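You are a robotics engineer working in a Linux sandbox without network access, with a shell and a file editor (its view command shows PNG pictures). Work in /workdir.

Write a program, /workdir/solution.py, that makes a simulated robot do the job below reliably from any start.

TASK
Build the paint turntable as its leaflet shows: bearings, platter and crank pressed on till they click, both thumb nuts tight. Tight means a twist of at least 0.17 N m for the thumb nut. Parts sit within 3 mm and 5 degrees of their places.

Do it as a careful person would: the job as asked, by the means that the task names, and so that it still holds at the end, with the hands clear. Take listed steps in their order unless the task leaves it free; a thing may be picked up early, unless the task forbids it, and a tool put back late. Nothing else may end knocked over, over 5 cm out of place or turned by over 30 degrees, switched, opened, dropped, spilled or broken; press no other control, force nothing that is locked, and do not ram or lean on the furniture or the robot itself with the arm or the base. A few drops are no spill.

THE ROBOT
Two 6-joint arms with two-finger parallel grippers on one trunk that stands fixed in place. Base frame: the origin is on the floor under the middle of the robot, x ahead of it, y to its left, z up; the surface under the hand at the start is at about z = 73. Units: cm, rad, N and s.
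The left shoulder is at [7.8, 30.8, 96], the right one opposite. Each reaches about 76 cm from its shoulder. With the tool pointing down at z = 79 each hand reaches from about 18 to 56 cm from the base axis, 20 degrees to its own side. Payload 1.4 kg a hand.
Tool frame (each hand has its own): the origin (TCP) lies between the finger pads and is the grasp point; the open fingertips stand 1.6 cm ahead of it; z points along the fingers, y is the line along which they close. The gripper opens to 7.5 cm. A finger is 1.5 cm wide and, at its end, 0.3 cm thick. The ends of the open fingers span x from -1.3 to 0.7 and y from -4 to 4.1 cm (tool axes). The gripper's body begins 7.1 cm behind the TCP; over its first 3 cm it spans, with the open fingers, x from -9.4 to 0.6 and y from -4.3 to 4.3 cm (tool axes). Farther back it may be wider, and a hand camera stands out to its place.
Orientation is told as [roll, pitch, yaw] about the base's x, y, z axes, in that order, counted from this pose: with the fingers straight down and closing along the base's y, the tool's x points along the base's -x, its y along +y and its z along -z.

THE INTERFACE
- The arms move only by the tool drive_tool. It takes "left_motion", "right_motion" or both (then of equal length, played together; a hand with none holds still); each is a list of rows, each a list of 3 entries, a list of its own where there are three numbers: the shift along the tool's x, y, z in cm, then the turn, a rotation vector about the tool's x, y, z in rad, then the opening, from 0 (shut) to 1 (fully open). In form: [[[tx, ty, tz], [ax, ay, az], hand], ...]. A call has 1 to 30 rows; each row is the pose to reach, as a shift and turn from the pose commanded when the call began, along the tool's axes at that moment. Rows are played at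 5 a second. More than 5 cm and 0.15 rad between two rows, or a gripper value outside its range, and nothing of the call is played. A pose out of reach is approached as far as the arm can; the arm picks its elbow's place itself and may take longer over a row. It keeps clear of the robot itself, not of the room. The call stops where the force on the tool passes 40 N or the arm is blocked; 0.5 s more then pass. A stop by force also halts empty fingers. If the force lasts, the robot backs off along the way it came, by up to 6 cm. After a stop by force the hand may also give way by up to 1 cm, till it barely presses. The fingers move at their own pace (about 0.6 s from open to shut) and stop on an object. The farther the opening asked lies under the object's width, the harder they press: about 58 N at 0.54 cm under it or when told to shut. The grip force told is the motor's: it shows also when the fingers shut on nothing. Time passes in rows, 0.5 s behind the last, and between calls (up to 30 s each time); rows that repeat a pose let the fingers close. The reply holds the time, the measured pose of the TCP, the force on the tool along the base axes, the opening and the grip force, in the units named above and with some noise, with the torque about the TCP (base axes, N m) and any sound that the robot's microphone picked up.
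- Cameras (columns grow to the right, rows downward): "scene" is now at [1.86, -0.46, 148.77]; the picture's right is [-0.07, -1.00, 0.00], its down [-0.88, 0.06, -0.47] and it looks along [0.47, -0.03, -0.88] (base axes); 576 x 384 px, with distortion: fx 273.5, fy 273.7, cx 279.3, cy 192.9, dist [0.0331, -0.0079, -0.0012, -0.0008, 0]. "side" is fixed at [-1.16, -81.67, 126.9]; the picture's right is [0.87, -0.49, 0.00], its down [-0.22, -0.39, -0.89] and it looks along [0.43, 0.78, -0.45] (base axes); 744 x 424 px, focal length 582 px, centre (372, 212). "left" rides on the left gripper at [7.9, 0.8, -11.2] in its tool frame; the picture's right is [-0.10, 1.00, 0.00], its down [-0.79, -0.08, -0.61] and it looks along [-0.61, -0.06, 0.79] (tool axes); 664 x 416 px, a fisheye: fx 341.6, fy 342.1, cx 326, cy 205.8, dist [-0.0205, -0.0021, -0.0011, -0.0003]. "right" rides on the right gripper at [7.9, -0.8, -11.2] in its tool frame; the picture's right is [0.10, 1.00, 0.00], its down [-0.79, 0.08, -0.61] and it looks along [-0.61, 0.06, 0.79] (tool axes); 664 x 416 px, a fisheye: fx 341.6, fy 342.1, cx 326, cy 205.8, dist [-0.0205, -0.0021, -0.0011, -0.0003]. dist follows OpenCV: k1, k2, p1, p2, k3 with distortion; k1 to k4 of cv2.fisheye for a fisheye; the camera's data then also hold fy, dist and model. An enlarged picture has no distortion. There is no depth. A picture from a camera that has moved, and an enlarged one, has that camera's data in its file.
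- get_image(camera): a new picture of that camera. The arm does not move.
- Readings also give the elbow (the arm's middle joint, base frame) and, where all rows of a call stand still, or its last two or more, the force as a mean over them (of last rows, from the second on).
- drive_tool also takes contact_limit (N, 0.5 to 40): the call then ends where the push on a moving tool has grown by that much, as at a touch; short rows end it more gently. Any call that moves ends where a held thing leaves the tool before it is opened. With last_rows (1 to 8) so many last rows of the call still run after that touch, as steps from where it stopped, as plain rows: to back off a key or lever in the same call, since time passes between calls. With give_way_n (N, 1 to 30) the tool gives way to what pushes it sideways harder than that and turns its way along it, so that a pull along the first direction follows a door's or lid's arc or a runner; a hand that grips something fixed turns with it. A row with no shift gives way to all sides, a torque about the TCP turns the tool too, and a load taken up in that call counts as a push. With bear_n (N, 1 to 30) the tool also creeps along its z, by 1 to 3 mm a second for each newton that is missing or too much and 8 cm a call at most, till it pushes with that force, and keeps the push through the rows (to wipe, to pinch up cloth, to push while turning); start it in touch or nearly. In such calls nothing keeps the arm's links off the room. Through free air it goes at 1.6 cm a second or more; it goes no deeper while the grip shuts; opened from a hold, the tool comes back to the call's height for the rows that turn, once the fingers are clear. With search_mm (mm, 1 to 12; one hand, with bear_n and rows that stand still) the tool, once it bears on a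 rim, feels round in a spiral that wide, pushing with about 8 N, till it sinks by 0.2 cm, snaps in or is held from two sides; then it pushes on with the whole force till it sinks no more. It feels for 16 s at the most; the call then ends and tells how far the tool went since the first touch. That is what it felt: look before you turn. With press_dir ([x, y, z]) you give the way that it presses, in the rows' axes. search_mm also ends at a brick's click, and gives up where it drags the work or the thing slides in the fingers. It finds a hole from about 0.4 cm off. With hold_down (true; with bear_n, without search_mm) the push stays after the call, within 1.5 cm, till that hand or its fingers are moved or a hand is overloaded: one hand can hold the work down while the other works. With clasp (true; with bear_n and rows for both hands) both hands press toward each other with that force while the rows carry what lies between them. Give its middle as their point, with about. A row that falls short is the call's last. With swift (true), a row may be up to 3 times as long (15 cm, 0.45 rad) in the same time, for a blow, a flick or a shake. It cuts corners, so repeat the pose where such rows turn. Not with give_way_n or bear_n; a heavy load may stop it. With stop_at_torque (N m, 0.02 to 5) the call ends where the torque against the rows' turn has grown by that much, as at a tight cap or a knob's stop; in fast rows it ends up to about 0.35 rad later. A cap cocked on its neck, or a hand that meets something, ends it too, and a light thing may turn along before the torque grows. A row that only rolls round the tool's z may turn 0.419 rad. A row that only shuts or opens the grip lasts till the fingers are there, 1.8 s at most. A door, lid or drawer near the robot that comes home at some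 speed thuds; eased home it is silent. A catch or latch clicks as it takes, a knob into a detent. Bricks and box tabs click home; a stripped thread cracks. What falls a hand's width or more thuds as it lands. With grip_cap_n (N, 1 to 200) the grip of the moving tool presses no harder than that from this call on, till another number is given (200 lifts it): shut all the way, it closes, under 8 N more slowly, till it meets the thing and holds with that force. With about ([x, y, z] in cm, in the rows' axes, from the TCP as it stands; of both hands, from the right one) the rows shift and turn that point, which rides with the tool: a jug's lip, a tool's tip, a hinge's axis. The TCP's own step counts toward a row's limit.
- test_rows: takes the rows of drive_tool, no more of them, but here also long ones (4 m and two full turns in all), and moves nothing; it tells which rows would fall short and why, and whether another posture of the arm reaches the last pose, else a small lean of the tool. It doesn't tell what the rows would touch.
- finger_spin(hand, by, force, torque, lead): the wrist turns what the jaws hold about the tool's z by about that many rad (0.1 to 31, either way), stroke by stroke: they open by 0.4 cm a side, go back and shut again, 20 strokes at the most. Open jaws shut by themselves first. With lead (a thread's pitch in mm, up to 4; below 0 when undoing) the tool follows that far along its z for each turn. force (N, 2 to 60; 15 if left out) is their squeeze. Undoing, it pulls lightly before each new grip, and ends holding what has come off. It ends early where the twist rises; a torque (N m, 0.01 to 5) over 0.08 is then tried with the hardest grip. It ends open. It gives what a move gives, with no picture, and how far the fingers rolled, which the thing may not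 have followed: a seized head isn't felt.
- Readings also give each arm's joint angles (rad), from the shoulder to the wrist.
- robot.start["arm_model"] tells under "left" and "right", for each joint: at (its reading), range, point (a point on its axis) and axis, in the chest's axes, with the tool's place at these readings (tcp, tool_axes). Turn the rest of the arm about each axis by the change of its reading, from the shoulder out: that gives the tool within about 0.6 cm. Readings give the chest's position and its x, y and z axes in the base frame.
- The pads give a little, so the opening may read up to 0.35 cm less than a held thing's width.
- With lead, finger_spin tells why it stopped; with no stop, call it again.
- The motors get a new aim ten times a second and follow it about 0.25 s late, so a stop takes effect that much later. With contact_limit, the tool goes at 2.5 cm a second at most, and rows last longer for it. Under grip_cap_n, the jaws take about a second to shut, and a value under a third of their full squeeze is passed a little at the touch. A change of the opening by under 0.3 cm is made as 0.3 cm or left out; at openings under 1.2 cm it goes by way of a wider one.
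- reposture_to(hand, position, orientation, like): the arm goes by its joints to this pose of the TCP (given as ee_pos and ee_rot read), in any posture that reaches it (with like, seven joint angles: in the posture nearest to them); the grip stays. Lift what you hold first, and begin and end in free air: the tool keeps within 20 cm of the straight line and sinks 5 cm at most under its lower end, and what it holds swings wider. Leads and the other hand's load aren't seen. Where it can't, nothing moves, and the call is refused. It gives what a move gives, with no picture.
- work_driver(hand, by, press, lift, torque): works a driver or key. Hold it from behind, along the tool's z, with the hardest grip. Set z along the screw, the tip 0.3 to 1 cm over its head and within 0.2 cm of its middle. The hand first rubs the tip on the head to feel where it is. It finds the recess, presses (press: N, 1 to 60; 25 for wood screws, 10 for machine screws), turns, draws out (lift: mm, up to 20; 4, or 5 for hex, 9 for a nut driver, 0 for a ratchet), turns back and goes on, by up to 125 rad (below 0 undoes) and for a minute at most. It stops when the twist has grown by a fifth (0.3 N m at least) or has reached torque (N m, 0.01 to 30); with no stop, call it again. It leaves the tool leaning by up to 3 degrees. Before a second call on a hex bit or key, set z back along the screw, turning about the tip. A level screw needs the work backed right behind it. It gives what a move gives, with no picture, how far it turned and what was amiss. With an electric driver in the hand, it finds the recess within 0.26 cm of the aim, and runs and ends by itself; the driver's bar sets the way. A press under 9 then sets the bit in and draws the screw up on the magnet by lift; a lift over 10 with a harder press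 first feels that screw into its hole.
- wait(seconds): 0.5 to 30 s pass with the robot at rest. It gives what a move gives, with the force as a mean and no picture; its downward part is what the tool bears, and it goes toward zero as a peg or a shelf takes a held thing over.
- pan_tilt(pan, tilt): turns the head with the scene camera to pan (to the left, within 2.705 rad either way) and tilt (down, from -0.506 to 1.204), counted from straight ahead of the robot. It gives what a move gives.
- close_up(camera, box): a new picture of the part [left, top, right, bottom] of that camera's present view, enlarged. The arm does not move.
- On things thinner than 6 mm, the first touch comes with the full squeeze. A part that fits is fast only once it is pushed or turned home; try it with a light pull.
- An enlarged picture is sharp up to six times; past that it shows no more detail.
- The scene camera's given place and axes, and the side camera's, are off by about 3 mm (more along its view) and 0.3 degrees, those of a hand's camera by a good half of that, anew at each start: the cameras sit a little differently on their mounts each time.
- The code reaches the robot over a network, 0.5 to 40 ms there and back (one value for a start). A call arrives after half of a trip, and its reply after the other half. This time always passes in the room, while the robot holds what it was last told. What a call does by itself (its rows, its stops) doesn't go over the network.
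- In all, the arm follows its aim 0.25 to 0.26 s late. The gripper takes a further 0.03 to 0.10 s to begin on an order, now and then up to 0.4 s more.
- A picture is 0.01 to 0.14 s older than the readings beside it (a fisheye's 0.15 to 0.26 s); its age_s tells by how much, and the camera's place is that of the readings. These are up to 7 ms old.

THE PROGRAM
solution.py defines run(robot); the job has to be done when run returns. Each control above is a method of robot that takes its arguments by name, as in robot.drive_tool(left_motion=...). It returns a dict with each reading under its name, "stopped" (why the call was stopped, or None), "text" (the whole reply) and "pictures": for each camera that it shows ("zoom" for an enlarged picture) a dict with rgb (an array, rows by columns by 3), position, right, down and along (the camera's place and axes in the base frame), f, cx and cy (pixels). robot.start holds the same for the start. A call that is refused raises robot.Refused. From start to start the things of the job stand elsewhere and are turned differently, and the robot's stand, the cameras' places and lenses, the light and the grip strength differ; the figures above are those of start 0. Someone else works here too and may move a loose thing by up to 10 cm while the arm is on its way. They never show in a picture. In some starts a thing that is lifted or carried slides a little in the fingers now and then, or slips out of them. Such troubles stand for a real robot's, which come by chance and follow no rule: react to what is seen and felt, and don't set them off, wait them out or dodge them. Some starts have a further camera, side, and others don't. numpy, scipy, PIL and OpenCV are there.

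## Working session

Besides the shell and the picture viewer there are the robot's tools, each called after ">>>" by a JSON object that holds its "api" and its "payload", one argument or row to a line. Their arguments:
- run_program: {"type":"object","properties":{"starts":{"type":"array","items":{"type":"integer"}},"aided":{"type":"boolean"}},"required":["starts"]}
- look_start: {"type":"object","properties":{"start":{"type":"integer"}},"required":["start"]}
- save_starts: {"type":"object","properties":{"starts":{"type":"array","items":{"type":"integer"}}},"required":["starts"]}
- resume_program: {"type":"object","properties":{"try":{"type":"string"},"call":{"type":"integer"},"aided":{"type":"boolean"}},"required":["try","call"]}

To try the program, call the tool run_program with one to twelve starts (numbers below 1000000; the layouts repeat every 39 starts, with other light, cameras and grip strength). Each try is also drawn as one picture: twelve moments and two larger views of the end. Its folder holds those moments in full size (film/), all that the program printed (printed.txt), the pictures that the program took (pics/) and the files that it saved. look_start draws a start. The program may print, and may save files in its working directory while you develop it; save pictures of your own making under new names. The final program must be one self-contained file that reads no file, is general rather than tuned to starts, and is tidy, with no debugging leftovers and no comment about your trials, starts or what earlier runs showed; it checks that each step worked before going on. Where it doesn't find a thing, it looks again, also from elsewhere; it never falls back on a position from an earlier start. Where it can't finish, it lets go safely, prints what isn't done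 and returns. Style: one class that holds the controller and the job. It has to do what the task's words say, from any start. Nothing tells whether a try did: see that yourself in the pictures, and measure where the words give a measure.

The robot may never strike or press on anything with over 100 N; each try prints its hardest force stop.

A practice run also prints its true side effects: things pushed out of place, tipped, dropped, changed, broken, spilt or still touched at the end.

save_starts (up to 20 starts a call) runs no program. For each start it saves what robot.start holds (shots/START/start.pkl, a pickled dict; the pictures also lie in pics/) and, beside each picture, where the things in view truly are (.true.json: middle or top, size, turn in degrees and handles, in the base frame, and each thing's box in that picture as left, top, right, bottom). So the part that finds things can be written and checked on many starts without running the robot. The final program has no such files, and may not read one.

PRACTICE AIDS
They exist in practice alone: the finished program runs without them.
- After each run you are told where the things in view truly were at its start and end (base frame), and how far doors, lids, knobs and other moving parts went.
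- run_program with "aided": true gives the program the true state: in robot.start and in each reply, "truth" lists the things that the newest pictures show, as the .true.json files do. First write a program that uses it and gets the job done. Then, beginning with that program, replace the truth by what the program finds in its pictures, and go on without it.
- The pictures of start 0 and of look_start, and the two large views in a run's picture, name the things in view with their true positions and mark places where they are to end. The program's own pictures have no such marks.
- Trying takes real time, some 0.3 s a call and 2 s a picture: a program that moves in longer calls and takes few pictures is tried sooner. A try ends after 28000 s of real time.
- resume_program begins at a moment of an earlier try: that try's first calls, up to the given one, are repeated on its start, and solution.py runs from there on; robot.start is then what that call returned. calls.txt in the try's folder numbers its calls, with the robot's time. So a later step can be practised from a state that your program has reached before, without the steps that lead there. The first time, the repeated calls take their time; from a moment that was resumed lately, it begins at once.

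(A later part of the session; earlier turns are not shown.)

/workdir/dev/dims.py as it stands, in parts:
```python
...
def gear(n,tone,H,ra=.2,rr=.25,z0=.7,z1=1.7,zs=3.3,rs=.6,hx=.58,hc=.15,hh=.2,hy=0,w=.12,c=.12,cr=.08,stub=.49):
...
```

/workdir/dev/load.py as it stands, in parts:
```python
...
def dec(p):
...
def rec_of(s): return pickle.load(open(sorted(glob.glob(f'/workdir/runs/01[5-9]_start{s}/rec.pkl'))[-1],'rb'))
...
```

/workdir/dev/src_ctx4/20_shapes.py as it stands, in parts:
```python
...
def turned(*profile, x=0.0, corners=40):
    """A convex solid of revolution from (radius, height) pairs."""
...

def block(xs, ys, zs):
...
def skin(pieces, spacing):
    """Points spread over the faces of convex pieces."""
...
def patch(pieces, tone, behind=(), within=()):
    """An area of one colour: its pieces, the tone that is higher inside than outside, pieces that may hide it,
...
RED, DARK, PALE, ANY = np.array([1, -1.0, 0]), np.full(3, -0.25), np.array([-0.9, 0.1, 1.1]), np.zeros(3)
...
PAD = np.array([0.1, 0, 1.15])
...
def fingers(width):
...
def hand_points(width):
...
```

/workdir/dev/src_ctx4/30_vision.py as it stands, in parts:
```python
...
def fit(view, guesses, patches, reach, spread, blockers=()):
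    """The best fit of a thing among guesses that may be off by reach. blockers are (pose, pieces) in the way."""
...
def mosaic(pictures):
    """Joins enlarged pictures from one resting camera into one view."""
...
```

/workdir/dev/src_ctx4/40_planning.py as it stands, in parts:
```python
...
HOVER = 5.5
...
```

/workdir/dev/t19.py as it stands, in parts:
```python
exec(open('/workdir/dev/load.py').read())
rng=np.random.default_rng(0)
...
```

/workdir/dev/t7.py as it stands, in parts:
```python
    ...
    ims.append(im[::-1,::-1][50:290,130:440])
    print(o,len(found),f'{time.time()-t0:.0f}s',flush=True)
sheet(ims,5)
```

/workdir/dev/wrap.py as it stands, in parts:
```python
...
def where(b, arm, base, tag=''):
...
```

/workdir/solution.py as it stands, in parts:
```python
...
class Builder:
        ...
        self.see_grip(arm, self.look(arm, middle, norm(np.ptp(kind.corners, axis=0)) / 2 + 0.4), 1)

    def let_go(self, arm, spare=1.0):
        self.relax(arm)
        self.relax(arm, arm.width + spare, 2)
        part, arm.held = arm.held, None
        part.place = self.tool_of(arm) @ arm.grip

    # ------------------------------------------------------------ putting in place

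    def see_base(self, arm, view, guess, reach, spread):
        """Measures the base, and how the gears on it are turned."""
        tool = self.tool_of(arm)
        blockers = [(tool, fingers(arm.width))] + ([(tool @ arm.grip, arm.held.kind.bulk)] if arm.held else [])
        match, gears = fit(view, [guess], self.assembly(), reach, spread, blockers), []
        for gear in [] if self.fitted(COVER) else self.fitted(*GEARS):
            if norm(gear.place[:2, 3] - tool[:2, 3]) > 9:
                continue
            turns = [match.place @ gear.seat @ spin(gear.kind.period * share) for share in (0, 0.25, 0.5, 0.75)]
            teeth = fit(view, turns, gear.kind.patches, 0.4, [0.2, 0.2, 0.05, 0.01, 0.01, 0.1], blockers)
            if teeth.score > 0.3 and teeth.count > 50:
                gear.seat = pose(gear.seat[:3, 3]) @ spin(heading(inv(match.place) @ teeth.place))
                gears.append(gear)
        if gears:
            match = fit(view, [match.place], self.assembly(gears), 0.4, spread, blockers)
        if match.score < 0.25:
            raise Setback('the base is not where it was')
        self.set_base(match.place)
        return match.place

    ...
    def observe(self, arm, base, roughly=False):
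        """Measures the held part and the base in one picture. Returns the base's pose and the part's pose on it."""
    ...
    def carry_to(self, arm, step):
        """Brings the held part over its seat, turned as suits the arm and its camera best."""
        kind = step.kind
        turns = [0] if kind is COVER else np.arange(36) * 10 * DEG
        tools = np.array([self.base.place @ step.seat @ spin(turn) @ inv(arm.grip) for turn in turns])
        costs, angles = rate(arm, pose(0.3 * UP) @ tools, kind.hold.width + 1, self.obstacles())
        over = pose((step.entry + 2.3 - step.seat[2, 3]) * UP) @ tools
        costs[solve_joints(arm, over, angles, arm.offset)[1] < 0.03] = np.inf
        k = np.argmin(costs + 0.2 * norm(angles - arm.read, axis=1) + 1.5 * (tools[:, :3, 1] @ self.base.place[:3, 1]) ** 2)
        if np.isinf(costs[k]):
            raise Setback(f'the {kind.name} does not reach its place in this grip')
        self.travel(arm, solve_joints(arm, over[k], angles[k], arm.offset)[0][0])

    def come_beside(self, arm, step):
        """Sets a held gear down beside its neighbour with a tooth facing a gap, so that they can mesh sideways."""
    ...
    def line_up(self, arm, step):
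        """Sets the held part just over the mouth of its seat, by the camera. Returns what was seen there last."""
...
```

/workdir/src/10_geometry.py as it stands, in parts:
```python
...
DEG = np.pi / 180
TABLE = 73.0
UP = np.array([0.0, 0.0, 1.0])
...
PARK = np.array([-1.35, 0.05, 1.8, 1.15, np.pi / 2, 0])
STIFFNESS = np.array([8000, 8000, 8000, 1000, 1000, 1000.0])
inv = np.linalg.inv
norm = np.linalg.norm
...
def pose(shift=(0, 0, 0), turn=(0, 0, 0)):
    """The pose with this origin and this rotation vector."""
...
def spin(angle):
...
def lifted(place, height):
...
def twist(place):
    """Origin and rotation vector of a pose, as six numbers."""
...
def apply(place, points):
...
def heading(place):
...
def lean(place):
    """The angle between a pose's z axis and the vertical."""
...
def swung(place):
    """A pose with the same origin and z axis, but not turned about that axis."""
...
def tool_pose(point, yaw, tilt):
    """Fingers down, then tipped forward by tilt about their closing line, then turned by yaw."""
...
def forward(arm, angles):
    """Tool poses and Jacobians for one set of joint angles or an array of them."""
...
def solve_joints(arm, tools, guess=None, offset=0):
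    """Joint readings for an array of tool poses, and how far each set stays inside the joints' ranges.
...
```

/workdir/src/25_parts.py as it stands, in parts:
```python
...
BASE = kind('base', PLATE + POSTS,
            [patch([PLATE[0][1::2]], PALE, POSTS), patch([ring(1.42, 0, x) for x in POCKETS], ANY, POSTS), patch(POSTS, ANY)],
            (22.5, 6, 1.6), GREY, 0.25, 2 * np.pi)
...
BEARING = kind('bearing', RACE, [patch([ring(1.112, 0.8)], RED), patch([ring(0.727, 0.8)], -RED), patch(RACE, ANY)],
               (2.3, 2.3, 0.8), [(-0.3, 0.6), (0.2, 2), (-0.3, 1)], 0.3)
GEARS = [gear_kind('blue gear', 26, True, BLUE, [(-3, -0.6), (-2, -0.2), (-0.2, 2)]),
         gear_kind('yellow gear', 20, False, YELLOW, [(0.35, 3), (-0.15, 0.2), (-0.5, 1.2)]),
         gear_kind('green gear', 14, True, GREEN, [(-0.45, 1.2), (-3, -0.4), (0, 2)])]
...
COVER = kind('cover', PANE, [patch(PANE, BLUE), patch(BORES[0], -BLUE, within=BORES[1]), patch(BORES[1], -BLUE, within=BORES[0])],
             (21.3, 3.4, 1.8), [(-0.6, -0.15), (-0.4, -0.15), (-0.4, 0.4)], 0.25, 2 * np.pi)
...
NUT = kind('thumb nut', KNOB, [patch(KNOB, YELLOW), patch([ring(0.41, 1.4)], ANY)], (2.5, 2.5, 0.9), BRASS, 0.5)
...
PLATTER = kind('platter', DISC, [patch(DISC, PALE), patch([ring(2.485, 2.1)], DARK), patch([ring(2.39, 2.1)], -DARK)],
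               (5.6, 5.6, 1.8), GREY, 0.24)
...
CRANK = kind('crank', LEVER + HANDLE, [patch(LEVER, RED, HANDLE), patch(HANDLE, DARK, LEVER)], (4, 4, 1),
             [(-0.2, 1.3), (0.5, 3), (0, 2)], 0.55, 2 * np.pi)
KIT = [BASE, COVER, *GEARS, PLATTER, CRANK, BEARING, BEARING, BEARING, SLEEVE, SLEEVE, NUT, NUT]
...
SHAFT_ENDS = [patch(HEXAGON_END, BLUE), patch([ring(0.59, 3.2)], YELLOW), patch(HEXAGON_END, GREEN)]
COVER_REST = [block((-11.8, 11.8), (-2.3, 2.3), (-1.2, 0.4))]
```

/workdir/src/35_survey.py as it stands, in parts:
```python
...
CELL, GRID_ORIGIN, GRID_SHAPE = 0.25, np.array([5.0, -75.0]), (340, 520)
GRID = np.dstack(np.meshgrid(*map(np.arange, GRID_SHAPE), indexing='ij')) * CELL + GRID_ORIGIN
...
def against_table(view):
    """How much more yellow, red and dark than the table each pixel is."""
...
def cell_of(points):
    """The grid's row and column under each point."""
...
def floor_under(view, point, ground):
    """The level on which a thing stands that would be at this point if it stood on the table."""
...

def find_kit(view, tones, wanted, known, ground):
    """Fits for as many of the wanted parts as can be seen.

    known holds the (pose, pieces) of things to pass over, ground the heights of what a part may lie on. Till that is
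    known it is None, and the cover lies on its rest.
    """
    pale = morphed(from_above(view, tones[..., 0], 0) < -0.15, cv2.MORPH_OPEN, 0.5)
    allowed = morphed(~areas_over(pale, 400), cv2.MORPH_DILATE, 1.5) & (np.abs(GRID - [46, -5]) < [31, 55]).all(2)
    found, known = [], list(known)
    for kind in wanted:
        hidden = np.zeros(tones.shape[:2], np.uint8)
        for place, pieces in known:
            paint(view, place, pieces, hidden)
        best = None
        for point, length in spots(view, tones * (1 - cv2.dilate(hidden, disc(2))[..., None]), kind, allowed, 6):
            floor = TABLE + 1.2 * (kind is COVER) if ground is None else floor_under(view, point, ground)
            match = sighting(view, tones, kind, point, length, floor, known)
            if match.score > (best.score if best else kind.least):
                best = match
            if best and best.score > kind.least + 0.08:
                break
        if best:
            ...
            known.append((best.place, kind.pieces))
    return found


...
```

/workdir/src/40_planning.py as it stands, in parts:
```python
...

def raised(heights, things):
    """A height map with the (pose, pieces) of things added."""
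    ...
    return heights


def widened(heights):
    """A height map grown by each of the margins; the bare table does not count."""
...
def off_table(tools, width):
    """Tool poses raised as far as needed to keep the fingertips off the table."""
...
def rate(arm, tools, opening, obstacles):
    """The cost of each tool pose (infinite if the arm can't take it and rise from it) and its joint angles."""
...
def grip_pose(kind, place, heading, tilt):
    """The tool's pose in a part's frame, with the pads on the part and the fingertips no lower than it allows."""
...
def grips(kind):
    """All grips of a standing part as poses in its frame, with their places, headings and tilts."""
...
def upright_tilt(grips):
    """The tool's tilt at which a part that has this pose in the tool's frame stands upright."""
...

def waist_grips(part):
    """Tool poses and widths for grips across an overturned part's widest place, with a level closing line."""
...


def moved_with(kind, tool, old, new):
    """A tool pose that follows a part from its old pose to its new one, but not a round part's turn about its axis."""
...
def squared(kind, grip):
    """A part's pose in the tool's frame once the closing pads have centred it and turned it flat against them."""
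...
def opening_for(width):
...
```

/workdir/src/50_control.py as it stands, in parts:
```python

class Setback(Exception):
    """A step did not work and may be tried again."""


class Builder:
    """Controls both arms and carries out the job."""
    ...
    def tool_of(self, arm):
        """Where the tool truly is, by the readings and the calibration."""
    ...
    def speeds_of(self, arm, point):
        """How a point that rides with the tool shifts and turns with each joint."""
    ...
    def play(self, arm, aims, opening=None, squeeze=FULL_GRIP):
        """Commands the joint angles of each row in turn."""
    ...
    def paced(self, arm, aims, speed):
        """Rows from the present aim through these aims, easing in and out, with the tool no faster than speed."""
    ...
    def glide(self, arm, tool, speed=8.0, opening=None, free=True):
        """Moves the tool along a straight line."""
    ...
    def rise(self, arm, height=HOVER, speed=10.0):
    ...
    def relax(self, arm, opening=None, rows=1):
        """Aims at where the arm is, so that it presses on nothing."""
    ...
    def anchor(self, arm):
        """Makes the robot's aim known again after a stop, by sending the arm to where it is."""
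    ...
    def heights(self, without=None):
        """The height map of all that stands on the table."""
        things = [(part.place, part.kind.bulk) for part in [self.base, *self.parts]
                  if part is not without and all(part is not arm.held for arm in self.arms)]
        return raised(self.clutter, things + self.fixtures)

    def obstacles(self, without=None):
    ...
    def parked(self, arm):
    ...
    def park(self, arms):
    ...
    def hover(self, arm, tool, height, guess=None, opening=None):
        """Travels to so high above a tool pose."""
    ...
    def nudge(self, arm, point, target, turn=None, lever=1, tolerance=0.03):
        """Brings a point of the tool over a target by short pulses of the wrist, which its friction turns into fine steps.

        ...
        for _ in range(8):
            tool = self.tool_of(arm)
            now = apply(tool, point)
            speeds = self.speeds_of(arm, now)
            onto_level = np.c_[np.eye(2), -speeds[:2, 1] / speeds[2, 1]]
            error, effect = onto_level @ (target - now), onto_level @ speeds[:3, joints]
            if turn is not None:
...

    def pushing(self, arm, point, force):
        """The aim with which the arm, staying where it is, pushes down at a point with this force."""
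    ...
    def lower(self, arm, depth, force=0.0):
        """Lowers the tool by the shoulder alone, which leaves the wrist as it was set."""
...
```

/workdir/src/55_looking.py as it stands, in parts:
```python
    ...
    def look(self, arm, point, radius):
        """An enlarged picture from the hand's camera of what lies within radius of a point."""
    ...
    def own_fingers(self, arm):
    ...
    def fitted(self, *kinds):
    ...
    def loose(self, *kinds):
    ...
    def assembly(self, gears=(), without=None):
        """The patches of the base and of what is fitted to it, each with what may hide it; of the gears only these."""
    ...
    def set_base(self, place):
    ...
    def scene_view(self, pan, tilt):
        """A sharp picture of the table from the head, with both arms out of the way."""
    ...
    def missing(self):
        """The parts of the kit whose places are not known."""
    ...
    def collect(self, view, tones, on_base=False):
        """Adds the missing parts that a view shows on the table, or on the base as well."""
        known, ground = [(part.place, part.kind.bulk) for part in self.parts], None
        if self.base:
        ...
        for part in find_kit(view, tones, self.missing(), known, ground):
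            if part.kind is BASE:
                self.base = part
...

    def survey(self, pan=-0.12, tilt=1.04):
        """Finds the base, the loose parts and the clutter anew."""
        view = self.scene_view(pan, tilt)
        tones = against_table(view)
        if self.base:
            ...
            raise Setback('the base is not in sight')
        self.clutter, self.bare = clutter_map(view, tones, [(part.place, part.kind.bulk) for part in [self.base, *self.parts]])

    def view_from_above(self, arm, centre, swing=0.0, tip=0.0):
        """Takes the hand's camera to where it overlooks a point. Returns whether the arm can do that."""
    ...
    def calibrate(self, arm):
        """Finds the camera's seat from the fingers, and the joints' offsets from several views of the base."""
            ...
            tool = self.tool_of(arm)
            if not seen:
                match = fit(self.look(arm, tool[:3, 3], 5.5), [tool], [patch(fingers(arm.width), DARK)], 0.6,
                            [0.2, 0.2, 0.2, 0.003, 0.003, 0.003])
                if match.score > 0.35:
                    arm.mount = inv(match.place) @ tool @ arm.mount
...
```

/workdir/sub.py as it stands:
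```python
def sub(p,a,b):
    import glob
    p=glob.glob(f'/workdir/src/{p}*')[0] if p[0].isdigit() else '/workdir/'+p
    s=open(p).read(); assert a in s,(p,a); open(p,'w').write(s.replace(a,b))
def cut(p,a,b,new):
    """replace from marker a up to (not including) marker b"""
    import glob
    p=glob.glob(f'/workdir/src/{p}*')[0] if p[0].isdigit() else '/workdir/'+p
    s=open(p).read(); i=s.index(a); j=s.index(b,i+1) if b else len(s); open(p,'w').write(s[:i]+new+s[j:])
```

```bash
cd /workdir && python - <<'E'
from sub import *
sub('25', "COVER_REST = [block((-11.8, 11.8), (-2.3, 2.3), (-1.2, 0.4))]", "COVER_REST = [block((-11, 11), (-2, 2), (-1.2, 0))] + [block((x - 0.8, x + 0.8), (-3, 3), (-1.2, 0.8)) for x in (-11.5, 11.5)]")
sub('35', '''def find_kit(view, tones, wanted, known, ground):''', '''def find_kit(view, tones, wanted, known, ground, rest):''')
sub('35', '''ground the heights of what a part may lie on. Till that is
    known it is None, and the cover lies on its rest.
''', '''ground the heights of what a part may lie on, and rest
    the least height at which the cover lies.
''')
sub('35', "floor = TABLE + 1.2 * (kind is COVER) if ground is None else floor_under(view, point, ground)", "floor = max(floor_under(view, point, ground), TABLE + rest * (kind is COVER))")
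cut('55', "        known, ground = [(part", "            if part.kind is BASE:", '''        work = [part for part in [self.base, *self.fitted()] if part]
        known = solids_of(self.loose() + (self.fitted(*self.missing()) if on_base else work))
        ground = raised(np.zeros(GRID_SHAPE), self.fixtures + solids_of(work) * on_base)
        for part in find_kit(view, tones, self.missing(), known, ground, 0 if self.fixtures else 1.2):
''')
sub('55', "[(part.place, part.kind.bulk) for part in [self.base, *self.parts]])", "solids_of([self.base, *self.parts]))")
sub('55', '''            tool = self.tool_of(arm)
            if not seen:
                match = fit(self.look(arm, tool[:3, 3], 5.5), [tool], [patch(fingers(arm.width), DARK)], 0.6,
                            [0.2, 0.2, 0.2, 0.003, 0.003, 0.003])
''', '''            if not seen:
                view, tool = self.look(arm, self.tool_of(arm)[:3, 3], 5.5), self.tool_of(arm)
                match = fit(view, [tool], [patch(fingers(arm.width), DARK)], 0.6, [0.2, 0.2, 0.2, 0.003, 0.003, 0.003])
''')
sub('50', '''        things = [(part.place, part.kind.bulk) for part in [self.base, *self.parts]
                  if part is not without and all(part is not arm.held for arm in self.arms)]
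        return raised(self.clutter, things + self.fixtures)
''', '''        things = [part for part in [self.base, *self.parts] if part is not without and all(part is not arm.held for arm in self.arms)]
        return raised(self.clutter, solids_of(things) + self.fixtures)
''')
sub('40', "def raised(heights", '''def solids_of(parts):
    return [(part.place, part.kind.bulk) for part in parts]


def raised(heights''')
E
cat > src/60_handling.py <<'E'

    # ------------------------------------------------------------ choosing grips

    def pick_options(self, part, arm, obstacles):
        """The grips of a part where it lies, with their poses in the world and in the part's frame, and their costs."""
        kind = part.kind
        if lean(part.place) > kind.hold.settles + 5 * DEG:
            tools, widths = waist_grips(part)
            holds, extra = inv(part.place) @ tools, 0
        else:
            holds, choices = grips(kind)
            tools = (part.place if kind.hold.headings else swung(part.place)) @ holds
            widths, extra = np.full(len(tools), kind.hold.width), np.abs(choices[:, 0]) * (kind is COVER)
        costs, angles = np.full(len(tools), np.inf), np.zeros((len(tools), 6))
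        for width in np.unique(widths):
            same = widths == width
            tools[same] = off_table(tools[same], opening_for(width))
            costs[same], angles[same] = rate(arm, tools[same], opening_for(width), obstacles)
        return SimpleNamespace(tools=tools, holds=holds, widths=widths, tilts=upright_tilt(inv(holds)),
                               costs=costs + extra + 0.3 * norm(angles - arm.read, axis=1))

    def seating_costs(self, step, arm, options, obstacles):
        """For each grip, the cost of the best way to hold the part at its seat."""
        kind, goal = step.kind, lifted(self.base.place @ step.seat, 0.3)
        if kind is COVER:
            return rate(arm, goal @ options.holds, kind.hold.width + 1, obstacles)[0]
        holds = np.array([spin(turn) @ grip_pose(kind, kind.hold.places[0], (kind.hold.headings or [0])[0], tilt)
                          for tilt in TILTS for turn in np.arange(24) * 15 * DEG])
        costs = rate(arm, goal @ holds, kind.hold.width + 1, obstacles)[0].reshape(len(TILTS), -1).min(1)
        return costs[np.abs(options.tilts[:, None] - TILTS).argmin(1)]

    def plan(self, part, step=None):
        """The cheapest arm and grip that take a part straight to a step's seat, or else let it be set down upright."""
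        best, obstacles = SimpleNamespace(part=part, cost=np.inf), self.obstacles(part)
        for arm in self.arms:
            options = self.pick_options(part, arm, obstacles)
            if np.isinf(options.costs).all() or step and lean(part.place) > part.kind.hold.settles + 5 * DEG:
                continue
            if step:
                costs = options.costs + self.seating_costs(step, arm, options, obstacles) + (options.tilts / 0.3) ** 2
            else:
                costs = options.costs + tipping_cost(part.kind, options.tilts - np.clip(options.tilts, -26 * DEG, 42 * DEG))
                costs += (np.arccos(-options.tools[:, 2, 2]) / 0.6) ** 2
            k = costs.argmin()
            if costs[k] < best.cost:
                best = SimpleNamespace(part=part, cost=costs[k], arm=arm, tool=options.tools[k], width=options.widths[k],
                                       tilt=options.tilts[k], crowding=options.costs.min())
        return best

    # ------------------------------------------------------------ picking up and putting down

    def see_part(self, arm, part, reach):
        """Measures a loose part with the hand's camera."""
        kind, middle = part.kind, apply(part.place, part.kind.middle)
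        view = self.look(arm, middle, norm(np.ptp(kind.corners, axis=0)) / 2 + reach)
        guesses = [part.place]
        if kind in GEARS and reach > 1:
            guesses += [part.place @ spin(kind.period * share) for share in (1 / 3, 2 / 3)]
        free = kind in GEARS + [CRANK] or lean(part.place) > 0.1
        spread = [0.7, 0.7, 0.5, 0.1, 0.1, 0.1] if free else [0.7, 0.7, 0.2, 0.02, 0.02, 0.1]
        nearer = [other for other in self.loose() if other is not part and norm(other.place[:3, 3] - middle) < 8
                  and (apply(other.place, other.kind.middle) - middle) @ (view.camera[:3, 3] - middle) > 0]
        match = fit(view, guesses, kind.patches, reach, spread, self.own_fingers(arm) + solids_of(nearer))
        if match.score < 0.3:
            raise Setback(f'the {kind.name} is not where it was')
        part.place = match.place

    def see_grip(self, arm, view, slack):
        """Measures how the held part sits in the hand; slack, up to 1, is how much of a slide to allow for."""
        tool, kind = self.tool_of(arm), arm.held.kind
        spread = np.array([0.3, 0.1, 0.3, 0.005, 0.05, 0.01] if kind is COVER else [0.3, 0.3, 0.3, 0.06, 0.06, 0.08])
        match = fit(view, [tool @ arm.grip], kind.patches, 0.4 + 0.6 * slack, slack * spread, self.own_fingers(arm))
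        if match.score < 0.2:
            raise Setback(f'the {kind.name} is not seen in the hand')
        arm.grip = inv(tool) @ match.place

    def check_hold(self, arm):
        if abs(arm.width - arm.span) > 0.45:
            raise Setback(f'the {arm.held.kind.name} is not in the fingers')

    def pick(self, plan):
        """Takes a part as planned, corrected by what the hand's camera shows on the way."""
        arm, part, kind, opening = plan.arm, plan.part, plan.part.kind, opening_for(plan.width)
        planned = part.place
        self.hover(arm, plan.tool, HOVER, opening=opening)
        for reach, height in ((2.5, 1.6), (0.6, 0)):
            self.see_part(arm, part, reach)
            tool = off_table(moved_with(kind, plan.tool, planned, part.place), opening)[0]
            if norm((tool - self.tool_of(arm))[:2, 3]) > 0.5:
                self.glide(arm, pose((*(tool - self.tool_of(arm))[:2, 3], 0)) @ self.tool_of(arm))
            self.glide(arm, lifted(tool, height), 5)
        miss = apply(tool, PAD) - apply(self.tool_of(arm), PAD)
        if norm(miss[:2]) > 0.12 or miss[2] < -0.1:
            self.nudge(arm, PAD, apply(tool, PAD), tolerance=0.08)
            miss = apply(tool, PAD) - apply(self.tool_of(arm), PAD)
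            if miss[2] < -0.1:
                self.lower(arm, -miss[2])
        self.relax(arm, 0, 3)
        if abs(arm.width - plan.width) > 0.45:
            self.relax(arm, opening, 3)
            raise Setback(f'the fingers miss the {kind.name}')
        if kind is COVER and not self.fixtures:
            self.fixtures.append((part.place, COVER_REST))
        arm.held, arm.span, arm.grip = part, plan.width, squared(kind, inv(self.tool_of(arm)) @ part.place)
        self.rise(arm)
        self.check_hold(arm)
        middle = apply(self.tool_of(arm) @ arm.grip, kind.middle)
        self.see_grip(arm, self.look(arm, middle, norm(np.ptp(kind.corners, axis=0)) / 2 + 0.4), 1)

    def let_go(self, arm):
        self.relax(arm)
        self.relax(arm, arm.width + 1, 2)
        part, arm.held = arm.held, None
        part.place = self.tool_of(arm) @ arm.grip

    def plan_put_down(self, arm, step):
        """The tool's pose that sets the held part on a free spot, as upright as can be and handy for a step, if any."""
        part, kind, heights = arm.held, arm.held.kind, self.heights()
        taken = np.maximum(heights, 0.5 * ~self.bare)
        taken = raised(taken, solids_of([part]) * (step is None))
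        room = cv2.distanceTransform((taken == 0).astype(np.uint8), cv2.DIST_L2, 5) * CELL
        spots = GRID[::10, ::10][((room > 2.8) & (np.abs(GRID - [41, -5]) < [20, 40]).all(2))[::10, ::10]]
        spots = spots[np.argsort(norm(spots - (self.tool_of(arm) + self.base.place)[:2, 3] / 2, axis=1))[:60]]
        upright = upright_tilt(arm.grip)
        tilts = np.unique(np.clip(upright, [-8, -20, -28, -36, -44] * np.array(DEG), [24, 36, 44, 52, 60] * np.array(DEG)))
        turns = np.array([tool_pose((0, 0, 0), yaw, tilt) for tilt in tilts for yaw in np.arange(18) * 20 * DEG])
        lows = np.array([apply(turn @ arm.grip, kind.corners)[:, 2].min() for turn in turns])
        tools = np.tile(turns, (len(spots), 1, 1, 1))
        tools[..., :2, 3] = spots[:, None] - (turns @ arm.grip @ pose(kind.middle))[:, :2, 3]
        tools[..., 2, 3] = TABLE - lows
        tools = tools.reshape(-1, 4, 4)
        clear = off_table(tools, arm.span + 1)
        places, costs = clear @ arm.grip, 10 * (clear - tools)[:, 2, 3]
        outline_room = room[cell_of(np.einsum('nij,pj->npi', places[:, :3, :3], skin(kind.bulk, 1.5)) + places[:, None, :3, 3])].min(1)
        costs += np.where(outline_room > 1, 8 * np.exp(-outline_room / 1.5), np.inf)
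        costs += tipping_cost(kind, np.arccos(np.clip(places[:, 2, 2], -1, 1))) + 0.1 * norm(tools[:, :2, 3] - self.tool_of(arm)[:2, 3], axis=1)
        chosen = np.flatnonzero(np.isfinite(costs))
        costs[chosen] += rate(arm, clear[chosen], arm.span + 1, widened(heights))[0]
        tried, best = [], (np.inf, None)
        for k in np.argsort(costs):
            if costs[k] > best[0] - 2 or len(tried) > 24:
                break
            standing = pose((*places[k, :2, 3], TABLE)) @ spin(heading(inv(swung(places[k])) @ places[k]))
            if all(norm(apply(standing, [5 * bool(kind.period), 0, 0]) - other) > 4 for other in tried):
                tried.append(apply(standing, [5 * bool(kind.period), 0, 0]))
                onward = min(self.plan(SimpleNamespace(kind=kind, place=standing), step).cost, 100) if step else 2
                best = min(best, (costs[k] + onward, k))
        if best[1] is None:
            raise Setback(f'there is no room for the {kind.name}')
        return clear[best[1]]

    def put_down(self, arm, step=None):
        tool = self.plan_put_down(arm, step)
        self.hover(arm, tool, 4)
        self.glide(arm, lifted(tool, 0.5), 5)
        self.lower(arm, (self.tool_of(arm) - tool)[2, 3] + 0.2, 1)
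        self.let_go(arm)
        self.relax(arm, opening_for(arm.span) + 0.6, 2)
        self.rise(arm, speed=6)

    # ------------------------------------------------------------ getting hold of the next part

    def search(self, kind):
        """Looks for a part from elsewhere, and then under the parts that could hide it."""
        for on_base in (False, True):
            for x, y in ((36, -22), (58, -22), (58, 12), (36, 12)):
                arm = self.arms[y > 0]
                if self.view_from_above(arm, np.array([x, y, TABLE])):
                    view = self.look(arm, [x, y, TABLE], 30)
                    self.collect(view, against_table(view), on_base)
                    if self.loose(kind):
                        return
        raise Setback(f'no {kind.name} is in sight')

    def set_aside(self, parts, step=None):
        """Sets the handiest of these parts down on a free spot."""
        plan = min((self.plan(part) for part in parts), key=lambda plan: plan.cost)
        if np.isinf(plan.cost):
            raise Setback(f'the {plan.part.kind.name} is out of reach')
        self.pick(plan)
        self.put_down(plan.arm, step)
        self.survey()

    def fetch(self, step):
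        """Takes a part for a step in a grip that reaches its seat, and returns the arm that has it."""
        for _ in range(6):
            if not self.loose(step.kind):
                self.search(step.kind)
            plan = min((self.plan(part, step) for part in self.loose(step.kind)), key=lambda plan: plan.cost)
            if plan.cost < 30:
                self.pick(plan)
                return plan.arm
            self.set_aside(self.loose(step.kind), step)
        raise Setback(f'no grip takes the {step.kind.name} to its place')
E
python - <<'E'
import sys; sys.path.insert(0,'/workdir')
from sub import *
sub('40', "def waist_grips", '''def tipping_cost(kind, leans):
    """How bad it is to let go of a part that leans so far."""
    return 12 * np.abs(leans) + 20 * (np.abs(leans) > kind.hold.settles)


def waist_grips''')
old = open('/workdir/dev/src_ctx4/60_handling.py').read()
open('/workdir/src/65_placing.py','w').write('\n' + old[old.index("    # ------------------------------------------------------------ putting in place"):])
sub('65', '''    def see_base(self, arm, view, guess, reach, spread):
        """Measures the base, and how the gears on it are turned."""
        tool = self.tool_of(arm)
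        blockers = [(tool, fingers(arm.width))] + ([(tool @ arm.grip, arm.held.kind.bulk)] if arm.held else [])
        match, gears = fit(view, [guess], self.assembly(), reach, spread, blockers), []
''', '''    def see_base(self, arm, view, guess, reach, spread, without=None):
        """Measures the base, and how the gears on it are turned."""
        tool = self.tool_of(arm)
        blockers = self.own_fingers(arm) + ([(tool @ arm.grip, arm.held.kind.bulk)] if arm.held else [])
        match, gears = fit(view, [guess], self.assembly((), without), reach, spread, blockers), []
''')
sub('65', "if norm(gear.place[:2, 3] - tool[:2, 3]) > 9:", "if gear is without or norm(gear.place[:2, 3] - tool[:2, 3]) > 9:")
sub('65', "self.assembly(gears), 0.4", "self.assembly(gears, without), 0.4")
E
cat > src/70_fitting.py <<'E'

    def sink(self, arm, base, step, height):
        """Takes the held part down along its seat's axis."""
        now = inv(base) @ self.tool_of(arm) @ arm.grip
        goal = base @ pose((step.seat[0, 3], 0, height)) @ spin(0 if step.kind is COVER else heading(now))
        self.glide(arm, goal @ inv(arm.grip), 3, free=False)

    def wiggle(self, arm):
        """Circles the wrist ever wider while the held part bears on a rim, till it drops."""
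        top, centre, turns = self.tool_of(arm)[2, 3], arm.aim, np.arange(10) * np.pi / 4
        for radius in (1.4, 2.0, 2.7, 3.4, 4.2):
            self.play(arm, [centre + np.r_[0, 0, 0, np.cos(turn), np.sin(turn), 0] * radius * DEG for turn in turns] + [centre])
            if self.tool_of(arm)[2, 3] < top - 0.2:
                return

    def enter(self, arm, step):
        """Starts the held part on its seat. Returns the base's pose and the part's pose on it."""
        keyed = step.kind in (PLATTER, CRANK)
        for _ in range(5):
            if step.kind in GEARS[1:]:
                self.come_beside(arm, step)
            base, local = self.line_up(arm, step)
            self.lower(arm, max(local[2, 3] - step.entry + 0.1, 0), 1.0)
            for wiggled in (False, True):
                if wiggled:
                    self.wiggle(arm)
                self.sink(arm, base, step, step.entry - 0.75 - 0.15 * keyed)
                base, local = self.observe(arm, base)
                if local[2, 3] < step.entry - 0.35 - 0.15 * keyed:
                    return base, local
            self.rise(arm, 1.2, 4)
            if keyed:
                part = self.tool_of(arm) @ arm.grip
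                self.glide(arm, part @ spin(np.copysign(0.35, arm.read[5] * arm.axes[0, 2])) @ inv(arm.grip), 4)
        raise Setback(f'the {step.kind.name} does not go on')

    def push(self, arm, point, force):
        aim = self.pushing(arm, apply(self.tool_of(arm), point), force)
        self.play(arm, self.paced(arm, [aim], 5) + [aim, aim])

    def push_home(self, arm, point, most):
        """Presses harder and harder through a point of the tool until something clicks."""
        for force in range(9, most + 1, 6):
            if not self.clicked:
                self.push(arm, point, force)
        self.relax(arm)
        self.relax(arm)

    def place(self, arm, step):
        """Puts the held part on its seat and lets go of it."""
        kind, part = step.kind, arm.held
        self.carry_to(arm, step)
        self.clicked = False
        if kind is BEARING:
            base, local = self.line_up(arm, step)
            self.lower(arm, local[2, 3] + 0.2, 1)
        else:
            base, local = self.enter(arm, step)
        if kind in (PLATTER, CRANK):
            self.push_home(arm, arm.grip[:3, 3], 27)
        elif kind not in (BEARING, NUT):
            self.sink(arm, base, step, step.seat[2, 3] - 0.1)
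        self.let_go(arm)
        step.part, part.seat = part, lifted(step.seat, 0.55 * (kind is NUT)) @ spin(0 if kind is COVER else heading(local))
        step.fast = self.clicked if kind in (BEARING, PLATTER, CRANK) else kind is not NUT
        self.set_base(self.base.place)
        self.rise(arm, 2.5)
        self.inspect(arm, step)

    def inspect(self, arm, step):
        """Checks that a part sits at its place, and takes it for loose again if not. Returns the base's pose."""
        kind, part = step.kind, step.part
        view = self.look(arm, apply(part.place, kind.middle), 12 if kind is COVER else 7.5)
        base = self.see_base(arm, view, self.base.place, 0.8, [0.3, 0.3, 0.2, 0.01, 0.01, 0.03], part)
        turns = (0, kind.period / 3, -kind.period / 3) if kind in GEARS else (0, 0.3, -0.3) if kind is CRANK else (0,)
        match = fit(view, [base @ part.seat @ spin(turn) for turn in turns], kind.patches, 0.5,
                    [0.03, 0.03, 0.4, 0.03, 0.03, 0.1 if len(turns) > 1 else 0.01], self.own_fingers(arm))
        local = inv(base) @ match.place
        allowance = 0.25 if step.fast else step.entry - step.seat[2, 3] - 0.1
        if match.score < 0.25 or abs(local[2, 3] - step.seat[2, 3]) > allowance or lean(local) > 0.1:
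            step.part, part.seat, part.place = None, None, match.place
            raise Setback(f'the {kind.name} does not sit at its place')
        part.seat = lifted(step.seat, (local - step.seat)[2, 3] * (kind is NUT)) @ spin(0 if kind is COVER else heading(local))
        return base

    def reach_over(self, part, top):
        """Brings the hand that suits best over a fitted part, with the fingertips toward this height on it."""
        holds = np.array([tool_pose((0, 0, top + 0.6), turn, tilt) @ pose((0, 0, -1.6))
                          for tilt in TILTS[2:] for turn in np.arange(24) * 15 * DEG])
        tools, obstacles, options = part.place @ holds, self.obstacles(), []
        for arm in self.arms:
            costs, angles = rate(arm, tools, 1.6, obstacles)
            costs += (np.arccos(-tools[:, 2, 2]) / 0.3) ** 2 + 1.5 * norm(angles - arm.read, axis=1)
            options.append((costs.min(), arm, tools[costs.argmin()], angles[costs.argmin()]))
        cost, arm, tool, angles = min(options, key=lambda option: option[0])
        if np.isinf(cost):
            raise Setback(f'the {part.kind.name} is out of reach')
        self.hover(arm, tool, 0.8, angles, 1.6)
        return arm, tool

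    def press(self, step):
        """Presses a part that lies on its seat till it clicks, with a fingertip on either side of its middle."""
        part = step.part
        top = part.kind.pieces[0][:, 2].max() + 0.1
        arm, tool = self.reach_over(part, top)
        tip = np.array([np.clip(0.04 - 12 * tool[2, 0], -0.52, 0.6), 0, 1.6])
        for _ in range(3):
            point = apply(self.inspect(arm, step) @ part.seat, [0, 0, top])
            arc = self.speeds_of(arm, point)[:3, 1]
            self.glide(arm, pose(point + 0.35 * arc / arc[2] - apply(tool, tip)) @ tool, 4)
            self.nudge(arm, tip, point, tolerance=0.06)
            self.clicked = False
            self.lower(arm, (apply(self.tool_of(arm), tip) - point)[2] + 0.05, 3)
            self.push_home(arm, tip, 33)
            step.fast = self.clicked
            self.rise(arm, 1.4)
            if step.fast:
                return
        raise Setback(f'the {part.kind.name} does not click')
E
cat > src/75_nuts.py <<'E'

    # ------------------------------------------------------------ the thumb nuts

    def plan_strokes(self, step):
        """The arm and the grips, in clockwise order, with which a nut is turned best."""
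        obstacles, best = self.obstacles(step.part), SimpleNamespace(cost=np.inf)
        for arm in self.arms:
            for tilt in TILTS[2:]:
                holds = np.array([grip_pose(NUT, 0, -k * STROKE_STEP, tilt) for k in range(48)])
                costs, angles = rate(arm, self.base.place @ step.seat @ holds, STROKE_OPENING, obstacles)
                for count in (21, 17, 13, 9, 7, 5):
                    runs = (np.arange(48)[:, None] + np.arange(count)) % 48
                    totals = costs[runs].max(1) + 60 / count + (tilt / 0.25) ** 2 + 2 * np.abs(angles[runs, 5].mean(1))
                    totals[np.abs(np.diff(angles[runs], axis=1)).max((1, 2)) > 0.4] = np.inf
                    k = totals.argmin()
                    if totals[k] + self.parked(arm) < best.cost:
                        best = SimpleNamespace(arm=arm, cost=totals[k] + self.parked(arm), holds=holds[runs[k]], angles=angles[runs[k]])
        if np.isinf(best.cost):
            raise Setback('the thumb nut is out of reach')
        return best

    def stroke(self, arm, path, opening, squeeze, force=0.0, speed=14):
        """Shuts or opens the fingers and then turns the hand along a path while it bears down with a force."""
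        jacobians = forward(arm, path + arm.offset)[1]
        way = np.sign(np.gradient(path, axis=0)) * (np.ptp(path, axis=0) > 0.15 * DEG)
        aims = path + arm.sag + way * arm.friction - force * jacobians[:, 2] / STIFFNESS
        self.play(arm, [arm.aim] + self.paced(arm, aims, speed), opening, squeeze)

    def twist_on(self, arm, point):
        """The torque in N m that the hand reads against a clockwise turn about the vertical through a point."""
        lever = (self.tool_of(arm)[:3, 3] - point) / 100
        return (self.reply[arm.name + '_wrist_torque'] + np.cross(lever, self.reply[arm.name + '_wrist_force']))[2]

    def tighten(self, arm, path, centre, squeeze):
        """One firm stroke that bears down to keep the base still. Returns the twists read along it."""
        twists = []
        for first in range(0, len(path) - 2, 3):
            self.stroke(arm, path[first:first + 4], 0, squeeze, 16, 6)
            twists.append(self.twist_on(arm, centre))
        return twists

    def screw_down(self, step):
        """Runs a nut down with light strokes and tightens it with firm ones, in which the pads' slip limits the twist."""
        plan = self.plan_strokes(step)
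        arm, part, sweep = plan.arm, step.part, (len(plan.holds) - 1) * STROKE_STEP
        self.hover(arm, self.base.place @ step.seat @ plan.holds[0], 3, plan.angles[0], STROKE_OPENING)
        self.glide(arm, self.inspect(arm, step) @ step.seat @ plan.holds[0], 4)
        idle, heights, squeeze = [], [], 42
        while len(heights) * sweep < 12 * 2 * np.pi:
            seat = self.inspect(arm, step) @ step.seat
            heights.append(part.seat[2, 3] - step.seat[2, 3])
            path = solve_joints(arm, seat @ plan.holds, plan.angles, arm.offset)[0]
            if heights[-1] > 0.13 or not idle:
                self.stroke(arm, path, 0, 8, 2)
                idle.append(self.twist_on(arm, seat[:3, 3]))
            else:
                twists = np.array(self.tighten(arm, path, seat[:3, 3], squeeze)) - np.median(idle)
                step.fast = twists.max() > TIGHT
                squeeze += 6 * (twists[-1] > 0.1)
                self.relax(arm)
            if step.fast:
                self.relax(arm, STROKE_OPENING, 2)
                self.rise(arm, 2.5)
                return
            self.stroke(arm, path[::-1], STROKE_OPENING, 8)
        raise Setback('the thumb nut does not get tight')
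E
cat > src/80_job.py <<'E'

    # ------------------------------------------------------------ the job

    def prepare(self):
        self.survey()
        for arm in self.arms[::-1]:
            self.calibrate(arm)

    def carry_out(self, step):
        if not step.part:
            self.place(self.fetch(step), step)
        if not step.fast:
            self.screw_down(step) if step.kind is NUT else self.press(step)
        for arm in self.arms:
            if not self.parked(arm):
                self.rise(arm, 3)

    def free_hands(self):
        """Lifts the hands off whatever they touch, and sets down what they still hold."""
        for arm in self.arms:
            if self.parked(arm):
                continue
            self.relax(arm, 0 if arm.held else arm.width + 1, 3)
            if arm.width < 0.3:
                arm.held = None
            lowest = apply(self.tool_of(arm), hand_points(arm.width))[:, 2].min()
            if lowest < TABLE + 8:
                self.rise(arm, min(TABLE + 9 - lowest, HOVER), 5)
            self.anchor(arm)
            if arm.held:
                self.put_down(arm)

    def persist(self, action, *arguments):
        """Carries out an action; after a setback it frees the hands, looks afresh and tries again."""
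        for attempt, head in enumerate(HEAD_POSES):
            try:
                if attempt:
                    self.free_hands()
                    self.survey(*head)
                action(*arguments)
                return True
            except (Setback, self.robot.Refused) as reason:
                print(f'Setback: {reason}.')
        return False

    def build(self):
        if self.persist(self.prepare):
            for step in self.steps:
                step.done = self.persist(self.carry_out, step)
                if not step.done:
                    break
        for _ in range(3):
            try:
                if not all(step.done for step in self.steps):
                    self.free_hands()
                self.park(self.arms)
                break
            except (Setback, self.robot.Refused) as reason:
                print(f'Setback: {reason}.')
        undone = [step.kind.name for step in self.steps if not step.done]
        print('Not done: ' + ', '.join(undone) + '.' if undone else 'The turntable is built.')
E
cat > src/90_run.py <<'E'


def run(robot):
    Builder(robot).build()
E
python - <<'E'
import sys; sys.path.insert(0,'/workdir')
from sub import *
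sub('40', "\n\nclass Setback", "\n\nclass Setback") if False else None
sub('50', "class Setback(Exception):", '''HEAD_POSES = [(-0.12, 1.04), (-0.12, 1.04), (0.1, 1.0), (-0.3, 1.0), (-0.12, 1.12), (-0.12, 0.96), (-0.12, 1.04)]
STROKE_STEP, STROKE_OPENING = 7.5 * DEG, 3.8
TIGHT = 0.24  # N m beyond the joints' friction; the leaflet asks for 0.17


class Setback(Exception):''')
sub('55', "def survey(self, pan=-0.12, tilt=1.04):", "def survey(self, head=HEAD_POSES[0]):")
sub('55', "self.scene_view(pan, tilt)\n", "self.scene_view(*head)\n")
sub('80', "self.survey(*head)", "self.survey(head)")
E
cat > dev/t20.py <<'E'
# offline planning of the whole job on a layout
exec(open('/workdir/dev/load.py').read())
class R:
    def __init__(s, st): s.start = st
for s in map(int, sys.argv[1:]):
    st = pickle.load(open(f'/workdir/shots/{s}/start.pkl', 'rb')); st.setdefault('text', '')
    b = Builder(R(st)); f = f'/workdir/dev/sv{s}.pkl'; t0 = time.time()
    if not os.path.exists(f):
        v = mosaic([dec(p) for p in rec_of(s)['tiles']]); b.scene_view = lambda *a: v; b.survey()
        pickle.dump(([(KIT.index(p.kind), p.place) for p in [b.base] + b.parts], b.clutter, b.bare), open(f, 'wb'))
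    P, b.clutter, b.bare = pickle.load(open(f, 'rb')); P = [SimpleNamespace(kind=KIT[k], place=p, seat=None) for k, p in P]; b.base, b.parts = P[0], P[1:]
    for a in b.arms: a.read = PARK.copy()
    o = f'{s}:'
    for step in b.steps:
        o += ' ' + step.kind.name[:2]
        if not b.loose(step.kind): o += '-'; continue
        for k in range(3):
            plan = min((b.plan(p, step) for p in b.loose(step.kind)), key=lambda p: p.cost)
            if np.isfinite(plan.cost): o += f'{plan.arm.name[0].upper()}{plan.cost:.0f}' + (f'({plan.crowding:.0f},t{plan.tilt/DEG:.0f})' if plan.cost > 14 else '')
            if plan.cost < 30: break
            pl = min((b.plan(p) for p in b.loose(step.kind)), key=lambda p: p.cost)
            if np.isinf(pl.cost): o += '[UNREACH]'; break
            a = pl.arm; a.held, a.span, a.grip = pl.part, pl.width, squared(step.kind, inv(pl.tool) @ pl.part.place); a.read = solve_joints(a, pl.tool)[0][0]
            try: t = b.plan_put_down(a, step)
            except Setback: o += '[NOROOM]'; a.held = None; break
            p = t @ a.grip; a.held = None; a.read = PARK.copy()
            o += f'[{a.name[0]}{pl.cost:.0f} l{lean(p)/DEG:.0f}]'; pl.part.place = pose((*p[:2, 3], TABLE)) @ spin(heading(inv(swung(p)) @ p))
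        if step.kind is COVER: b.fixtures.append((plan.part.place, COVER_REST))
        plan.part.seat = step.seat; step.part = plan.part; b.set_base(b.base.place)
        if step.kind is NUT:
            try: q = b.plan_strokes(step); o += f'/{q.arm.name[0]}{q.cost:.0f}n{len(q.holds)}t{np.arccos(-q.holds[0][2,2])/DEG:.0f}'
            except Setback: o += '/NOSTROKE'
    print(o, f'{time.time()-t0:.0f}s', flush=True)
E
python dev/t20.py 12 21 26
```

```text
12: beL51(1,t16)[l1 l0]L51(1,t16)[l1 l0]L51(1,t16)[l1 l0] beR53(2,t16)[l1 l0]R51(1,t16)[l1 l0]R51(1,t16)[l1 l0] beR57(5,t-16)[r5 l0]R51(1,t16)[l1 l0]R51(1,t16)[l1 l0] blR2 yeR1 grR1 slL1 slL9 coR2 thR1/l6n21t8 thR2/r6n21t0 plL1 cr[l8 l15]R2 57s
21: beR51(1,t16)[l1 l0]R51(1,t16)[l1 l0]R51(1,t16)[l1 l0] beR51(1,t16)[l1 l0]R51(1,t16)[l1 l0]R51(1,t16)[l1 l0] beL53(1,t32)[l2 l0]L52(1,t24)[l2 l0]L52(1,t24)[l2 l0] blR3 yeR1 gr[l11 l34]R2 slR3 slR1 coR2 thR4/l8n21t16 thR1/r6n21t8 plL3 cr[r7 l17]R1 51sTraceback (most recent call last):
  File "/workdir/dev/t20.py", line 9, in <module>
    v = mosaic([dec(p) for p in rec_of(s)['tiles']]); b.scene_view = lambda *a: v; b.survey()
                                ~~~~~~^^^
  File "<string>", line 9, in rec_of
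IndexError: list index out of range
```

```bash
cd /workdir && python - <<'E'
from sub import *
sub('60', "kind, goal = step.kind, lifted(self.base.place @ step.seat, 0.3)", "kind, goal = step.kind, self.nearly_seated(step)")
sub('60', "    def seating_costs(", '''    def nearly_seated(self, step):
        """The lowest pose in which the hand has to have room around a step's part."""
        return lifted(self.base.place @ step.seat, 0.9 if step.kind is BEARING else 0.3)

    def seating_costs(''')
sub('65', '''        tools = np.array([self.base.place @ step.seat @ spin(turn) @ inv(arm.grip) for turn in turns])
        costs, angles = rate(arm, pose(0.3 * UP) @ tools, kind.hold.width + 1, self.obstacles())
        over = pose((step.entry + 2.3 - step.seat[2, 3]) * UP) @ tools
''', '''        holds = np.array([spin(turn) @ inv(arm.grip) for turn in turns])
        tools = self.nearly_seated(step) @ holds
        costs, angles = rate(arm, tools, kind.hold.width + 1, self.obstacles())
        over = self.base.place @ pose((step.seat[0, 3], 0, step.entry + 2.3)) @ holds
''')
E
ls runs/01[5-9]*/rec.pkl | sed 's/.*start//; s/\/.*//' | sort -n | uniq | tr '\n' ' '; echo; (python dev/t20.py 0 1 2 3 4 5 6 7 8 9 10 11 12 13 14 15 16 17 18 > dev/a.txt 2>&1 &  python dev/t20.py 19 20 21 22 23 24 25 27 28 29 30 31 32 33 34 35 36 37 38 > dev/b.txt 2>&1; wait); cat dev/a.txt dev/b.txt | cut -c1-230
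```

```text
0 1 2 3 4 5 6 7 8 9 10 11 12 21 
0: beR2 beR5 be- blR2 yeR82(75,t46)[r76 l0]R1 grR1 slR1 slR2 coR2 thR1/r6n21t0 thR2/r6n21t0 plL3 cr[r30 l26]R2 11s
1: beR6 beR5 beR4 blR9 yeL8 grR3 slL6 sl[l6 l0]R3 coR6 thR7/l18n9t40 thR3/r10n17t24 plR5 cr[r33 l47]R4 11s
2: beL3 beR3 beL4 blR7 yeL7 grL4 slL3 slR1 coR4 thL5/l10n17t24 thR2/r6n21t8 plL7 cr[r67 l18]R2 8s
3: beR2 beL10 be- blR3 yeR1 grR6 slL5 slL11 coR2 thR2/r7n21t8 thR3/r6n21t8 plR2 cr[r6 l13]R2 7s
4: beR3 beL7 be- blR2 yeR2 grR5 slL3 slR2 coR3 thR3/l10n17t24 thR3/r7n21t8 plL4 cr[r29 l22]R1 8s
5: beR2 beR3 beR6 blR4 yeR2 grR5 slR1 slL4 coR2 thR1/r6n21t8 thR2/r6n21t8 plR8 cr[r31 l30]R1 7s
6: beR2 beR2 beR9 blR1 yeR1 grR1 slL2 slR5 coR2 thR1/r6n21t0 thR1/r6n21t0 plR1 cr[r6 l13]R1 8s
7: beR2 beR2 beR2 blR1 yeR1 grR1 slR1 slR1 coR2 thR1/r6n21t8 thR3/r6n21t0 plL2 cr[r6 l13]R2 8s
8: beR2 beR2 beR2 blR1 yeR2 grR4 slR1 slR7 coR2 thR1/r6n21t8 thR2/r6n21t0 plR2 cr[r6 l14]R1 8s
9: beR2 beR3 beR3 blR1 yeR3 grR1 slR1 slR1 coR2 thR2/r6n21t0 thR4/r6n21t0 plR6 cr[r73 l22]R1 8s
10: beR2 beR2 beR3 blR8 yeR2 grR1 slR1 slR3 coR2 thR1/r6n21t8 thR2/r6n21t8 plR4 cr[UNREACH] 6s
11: beR2 beR3 beL14 blR1 yeR1 grR1 slR2 slR7 coR2 thR1/r6n21t8 thR1/r6n21t8 plR1 cr[r6 l14]R1 7s
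12: beL2 beL4 beR7 blR2 yeR1 grR1 slL1 slL9 coR2 thR1/l6n21t8 thR2/r6n21t0 plL1 cr[l8 l15]R2 5s
Traceback (most recent call last):
  File "/workdir/dev/t20.py", line 9, in <module>
    v = mosaic([dec(p) for p in rec_of(s)['tiles']]); b.scene_view = lambda *a: v; b.survey()
                                ~~~~~~^^^
  File "<string>", line 9, in rec_of
IndexError: list index out of range
Traceback (most recent call last):
  File "/workdir/dev/t20.py", line 9, in <module>
    v = mosaic([dec(p) for p in rec_of(s)['tiles']]); b.scene_view = lambda *a: v; b.survey()
                                ~~~~~~^^^
  File "<string>", line 9, in rec_of
IndexError: list index out of range
```

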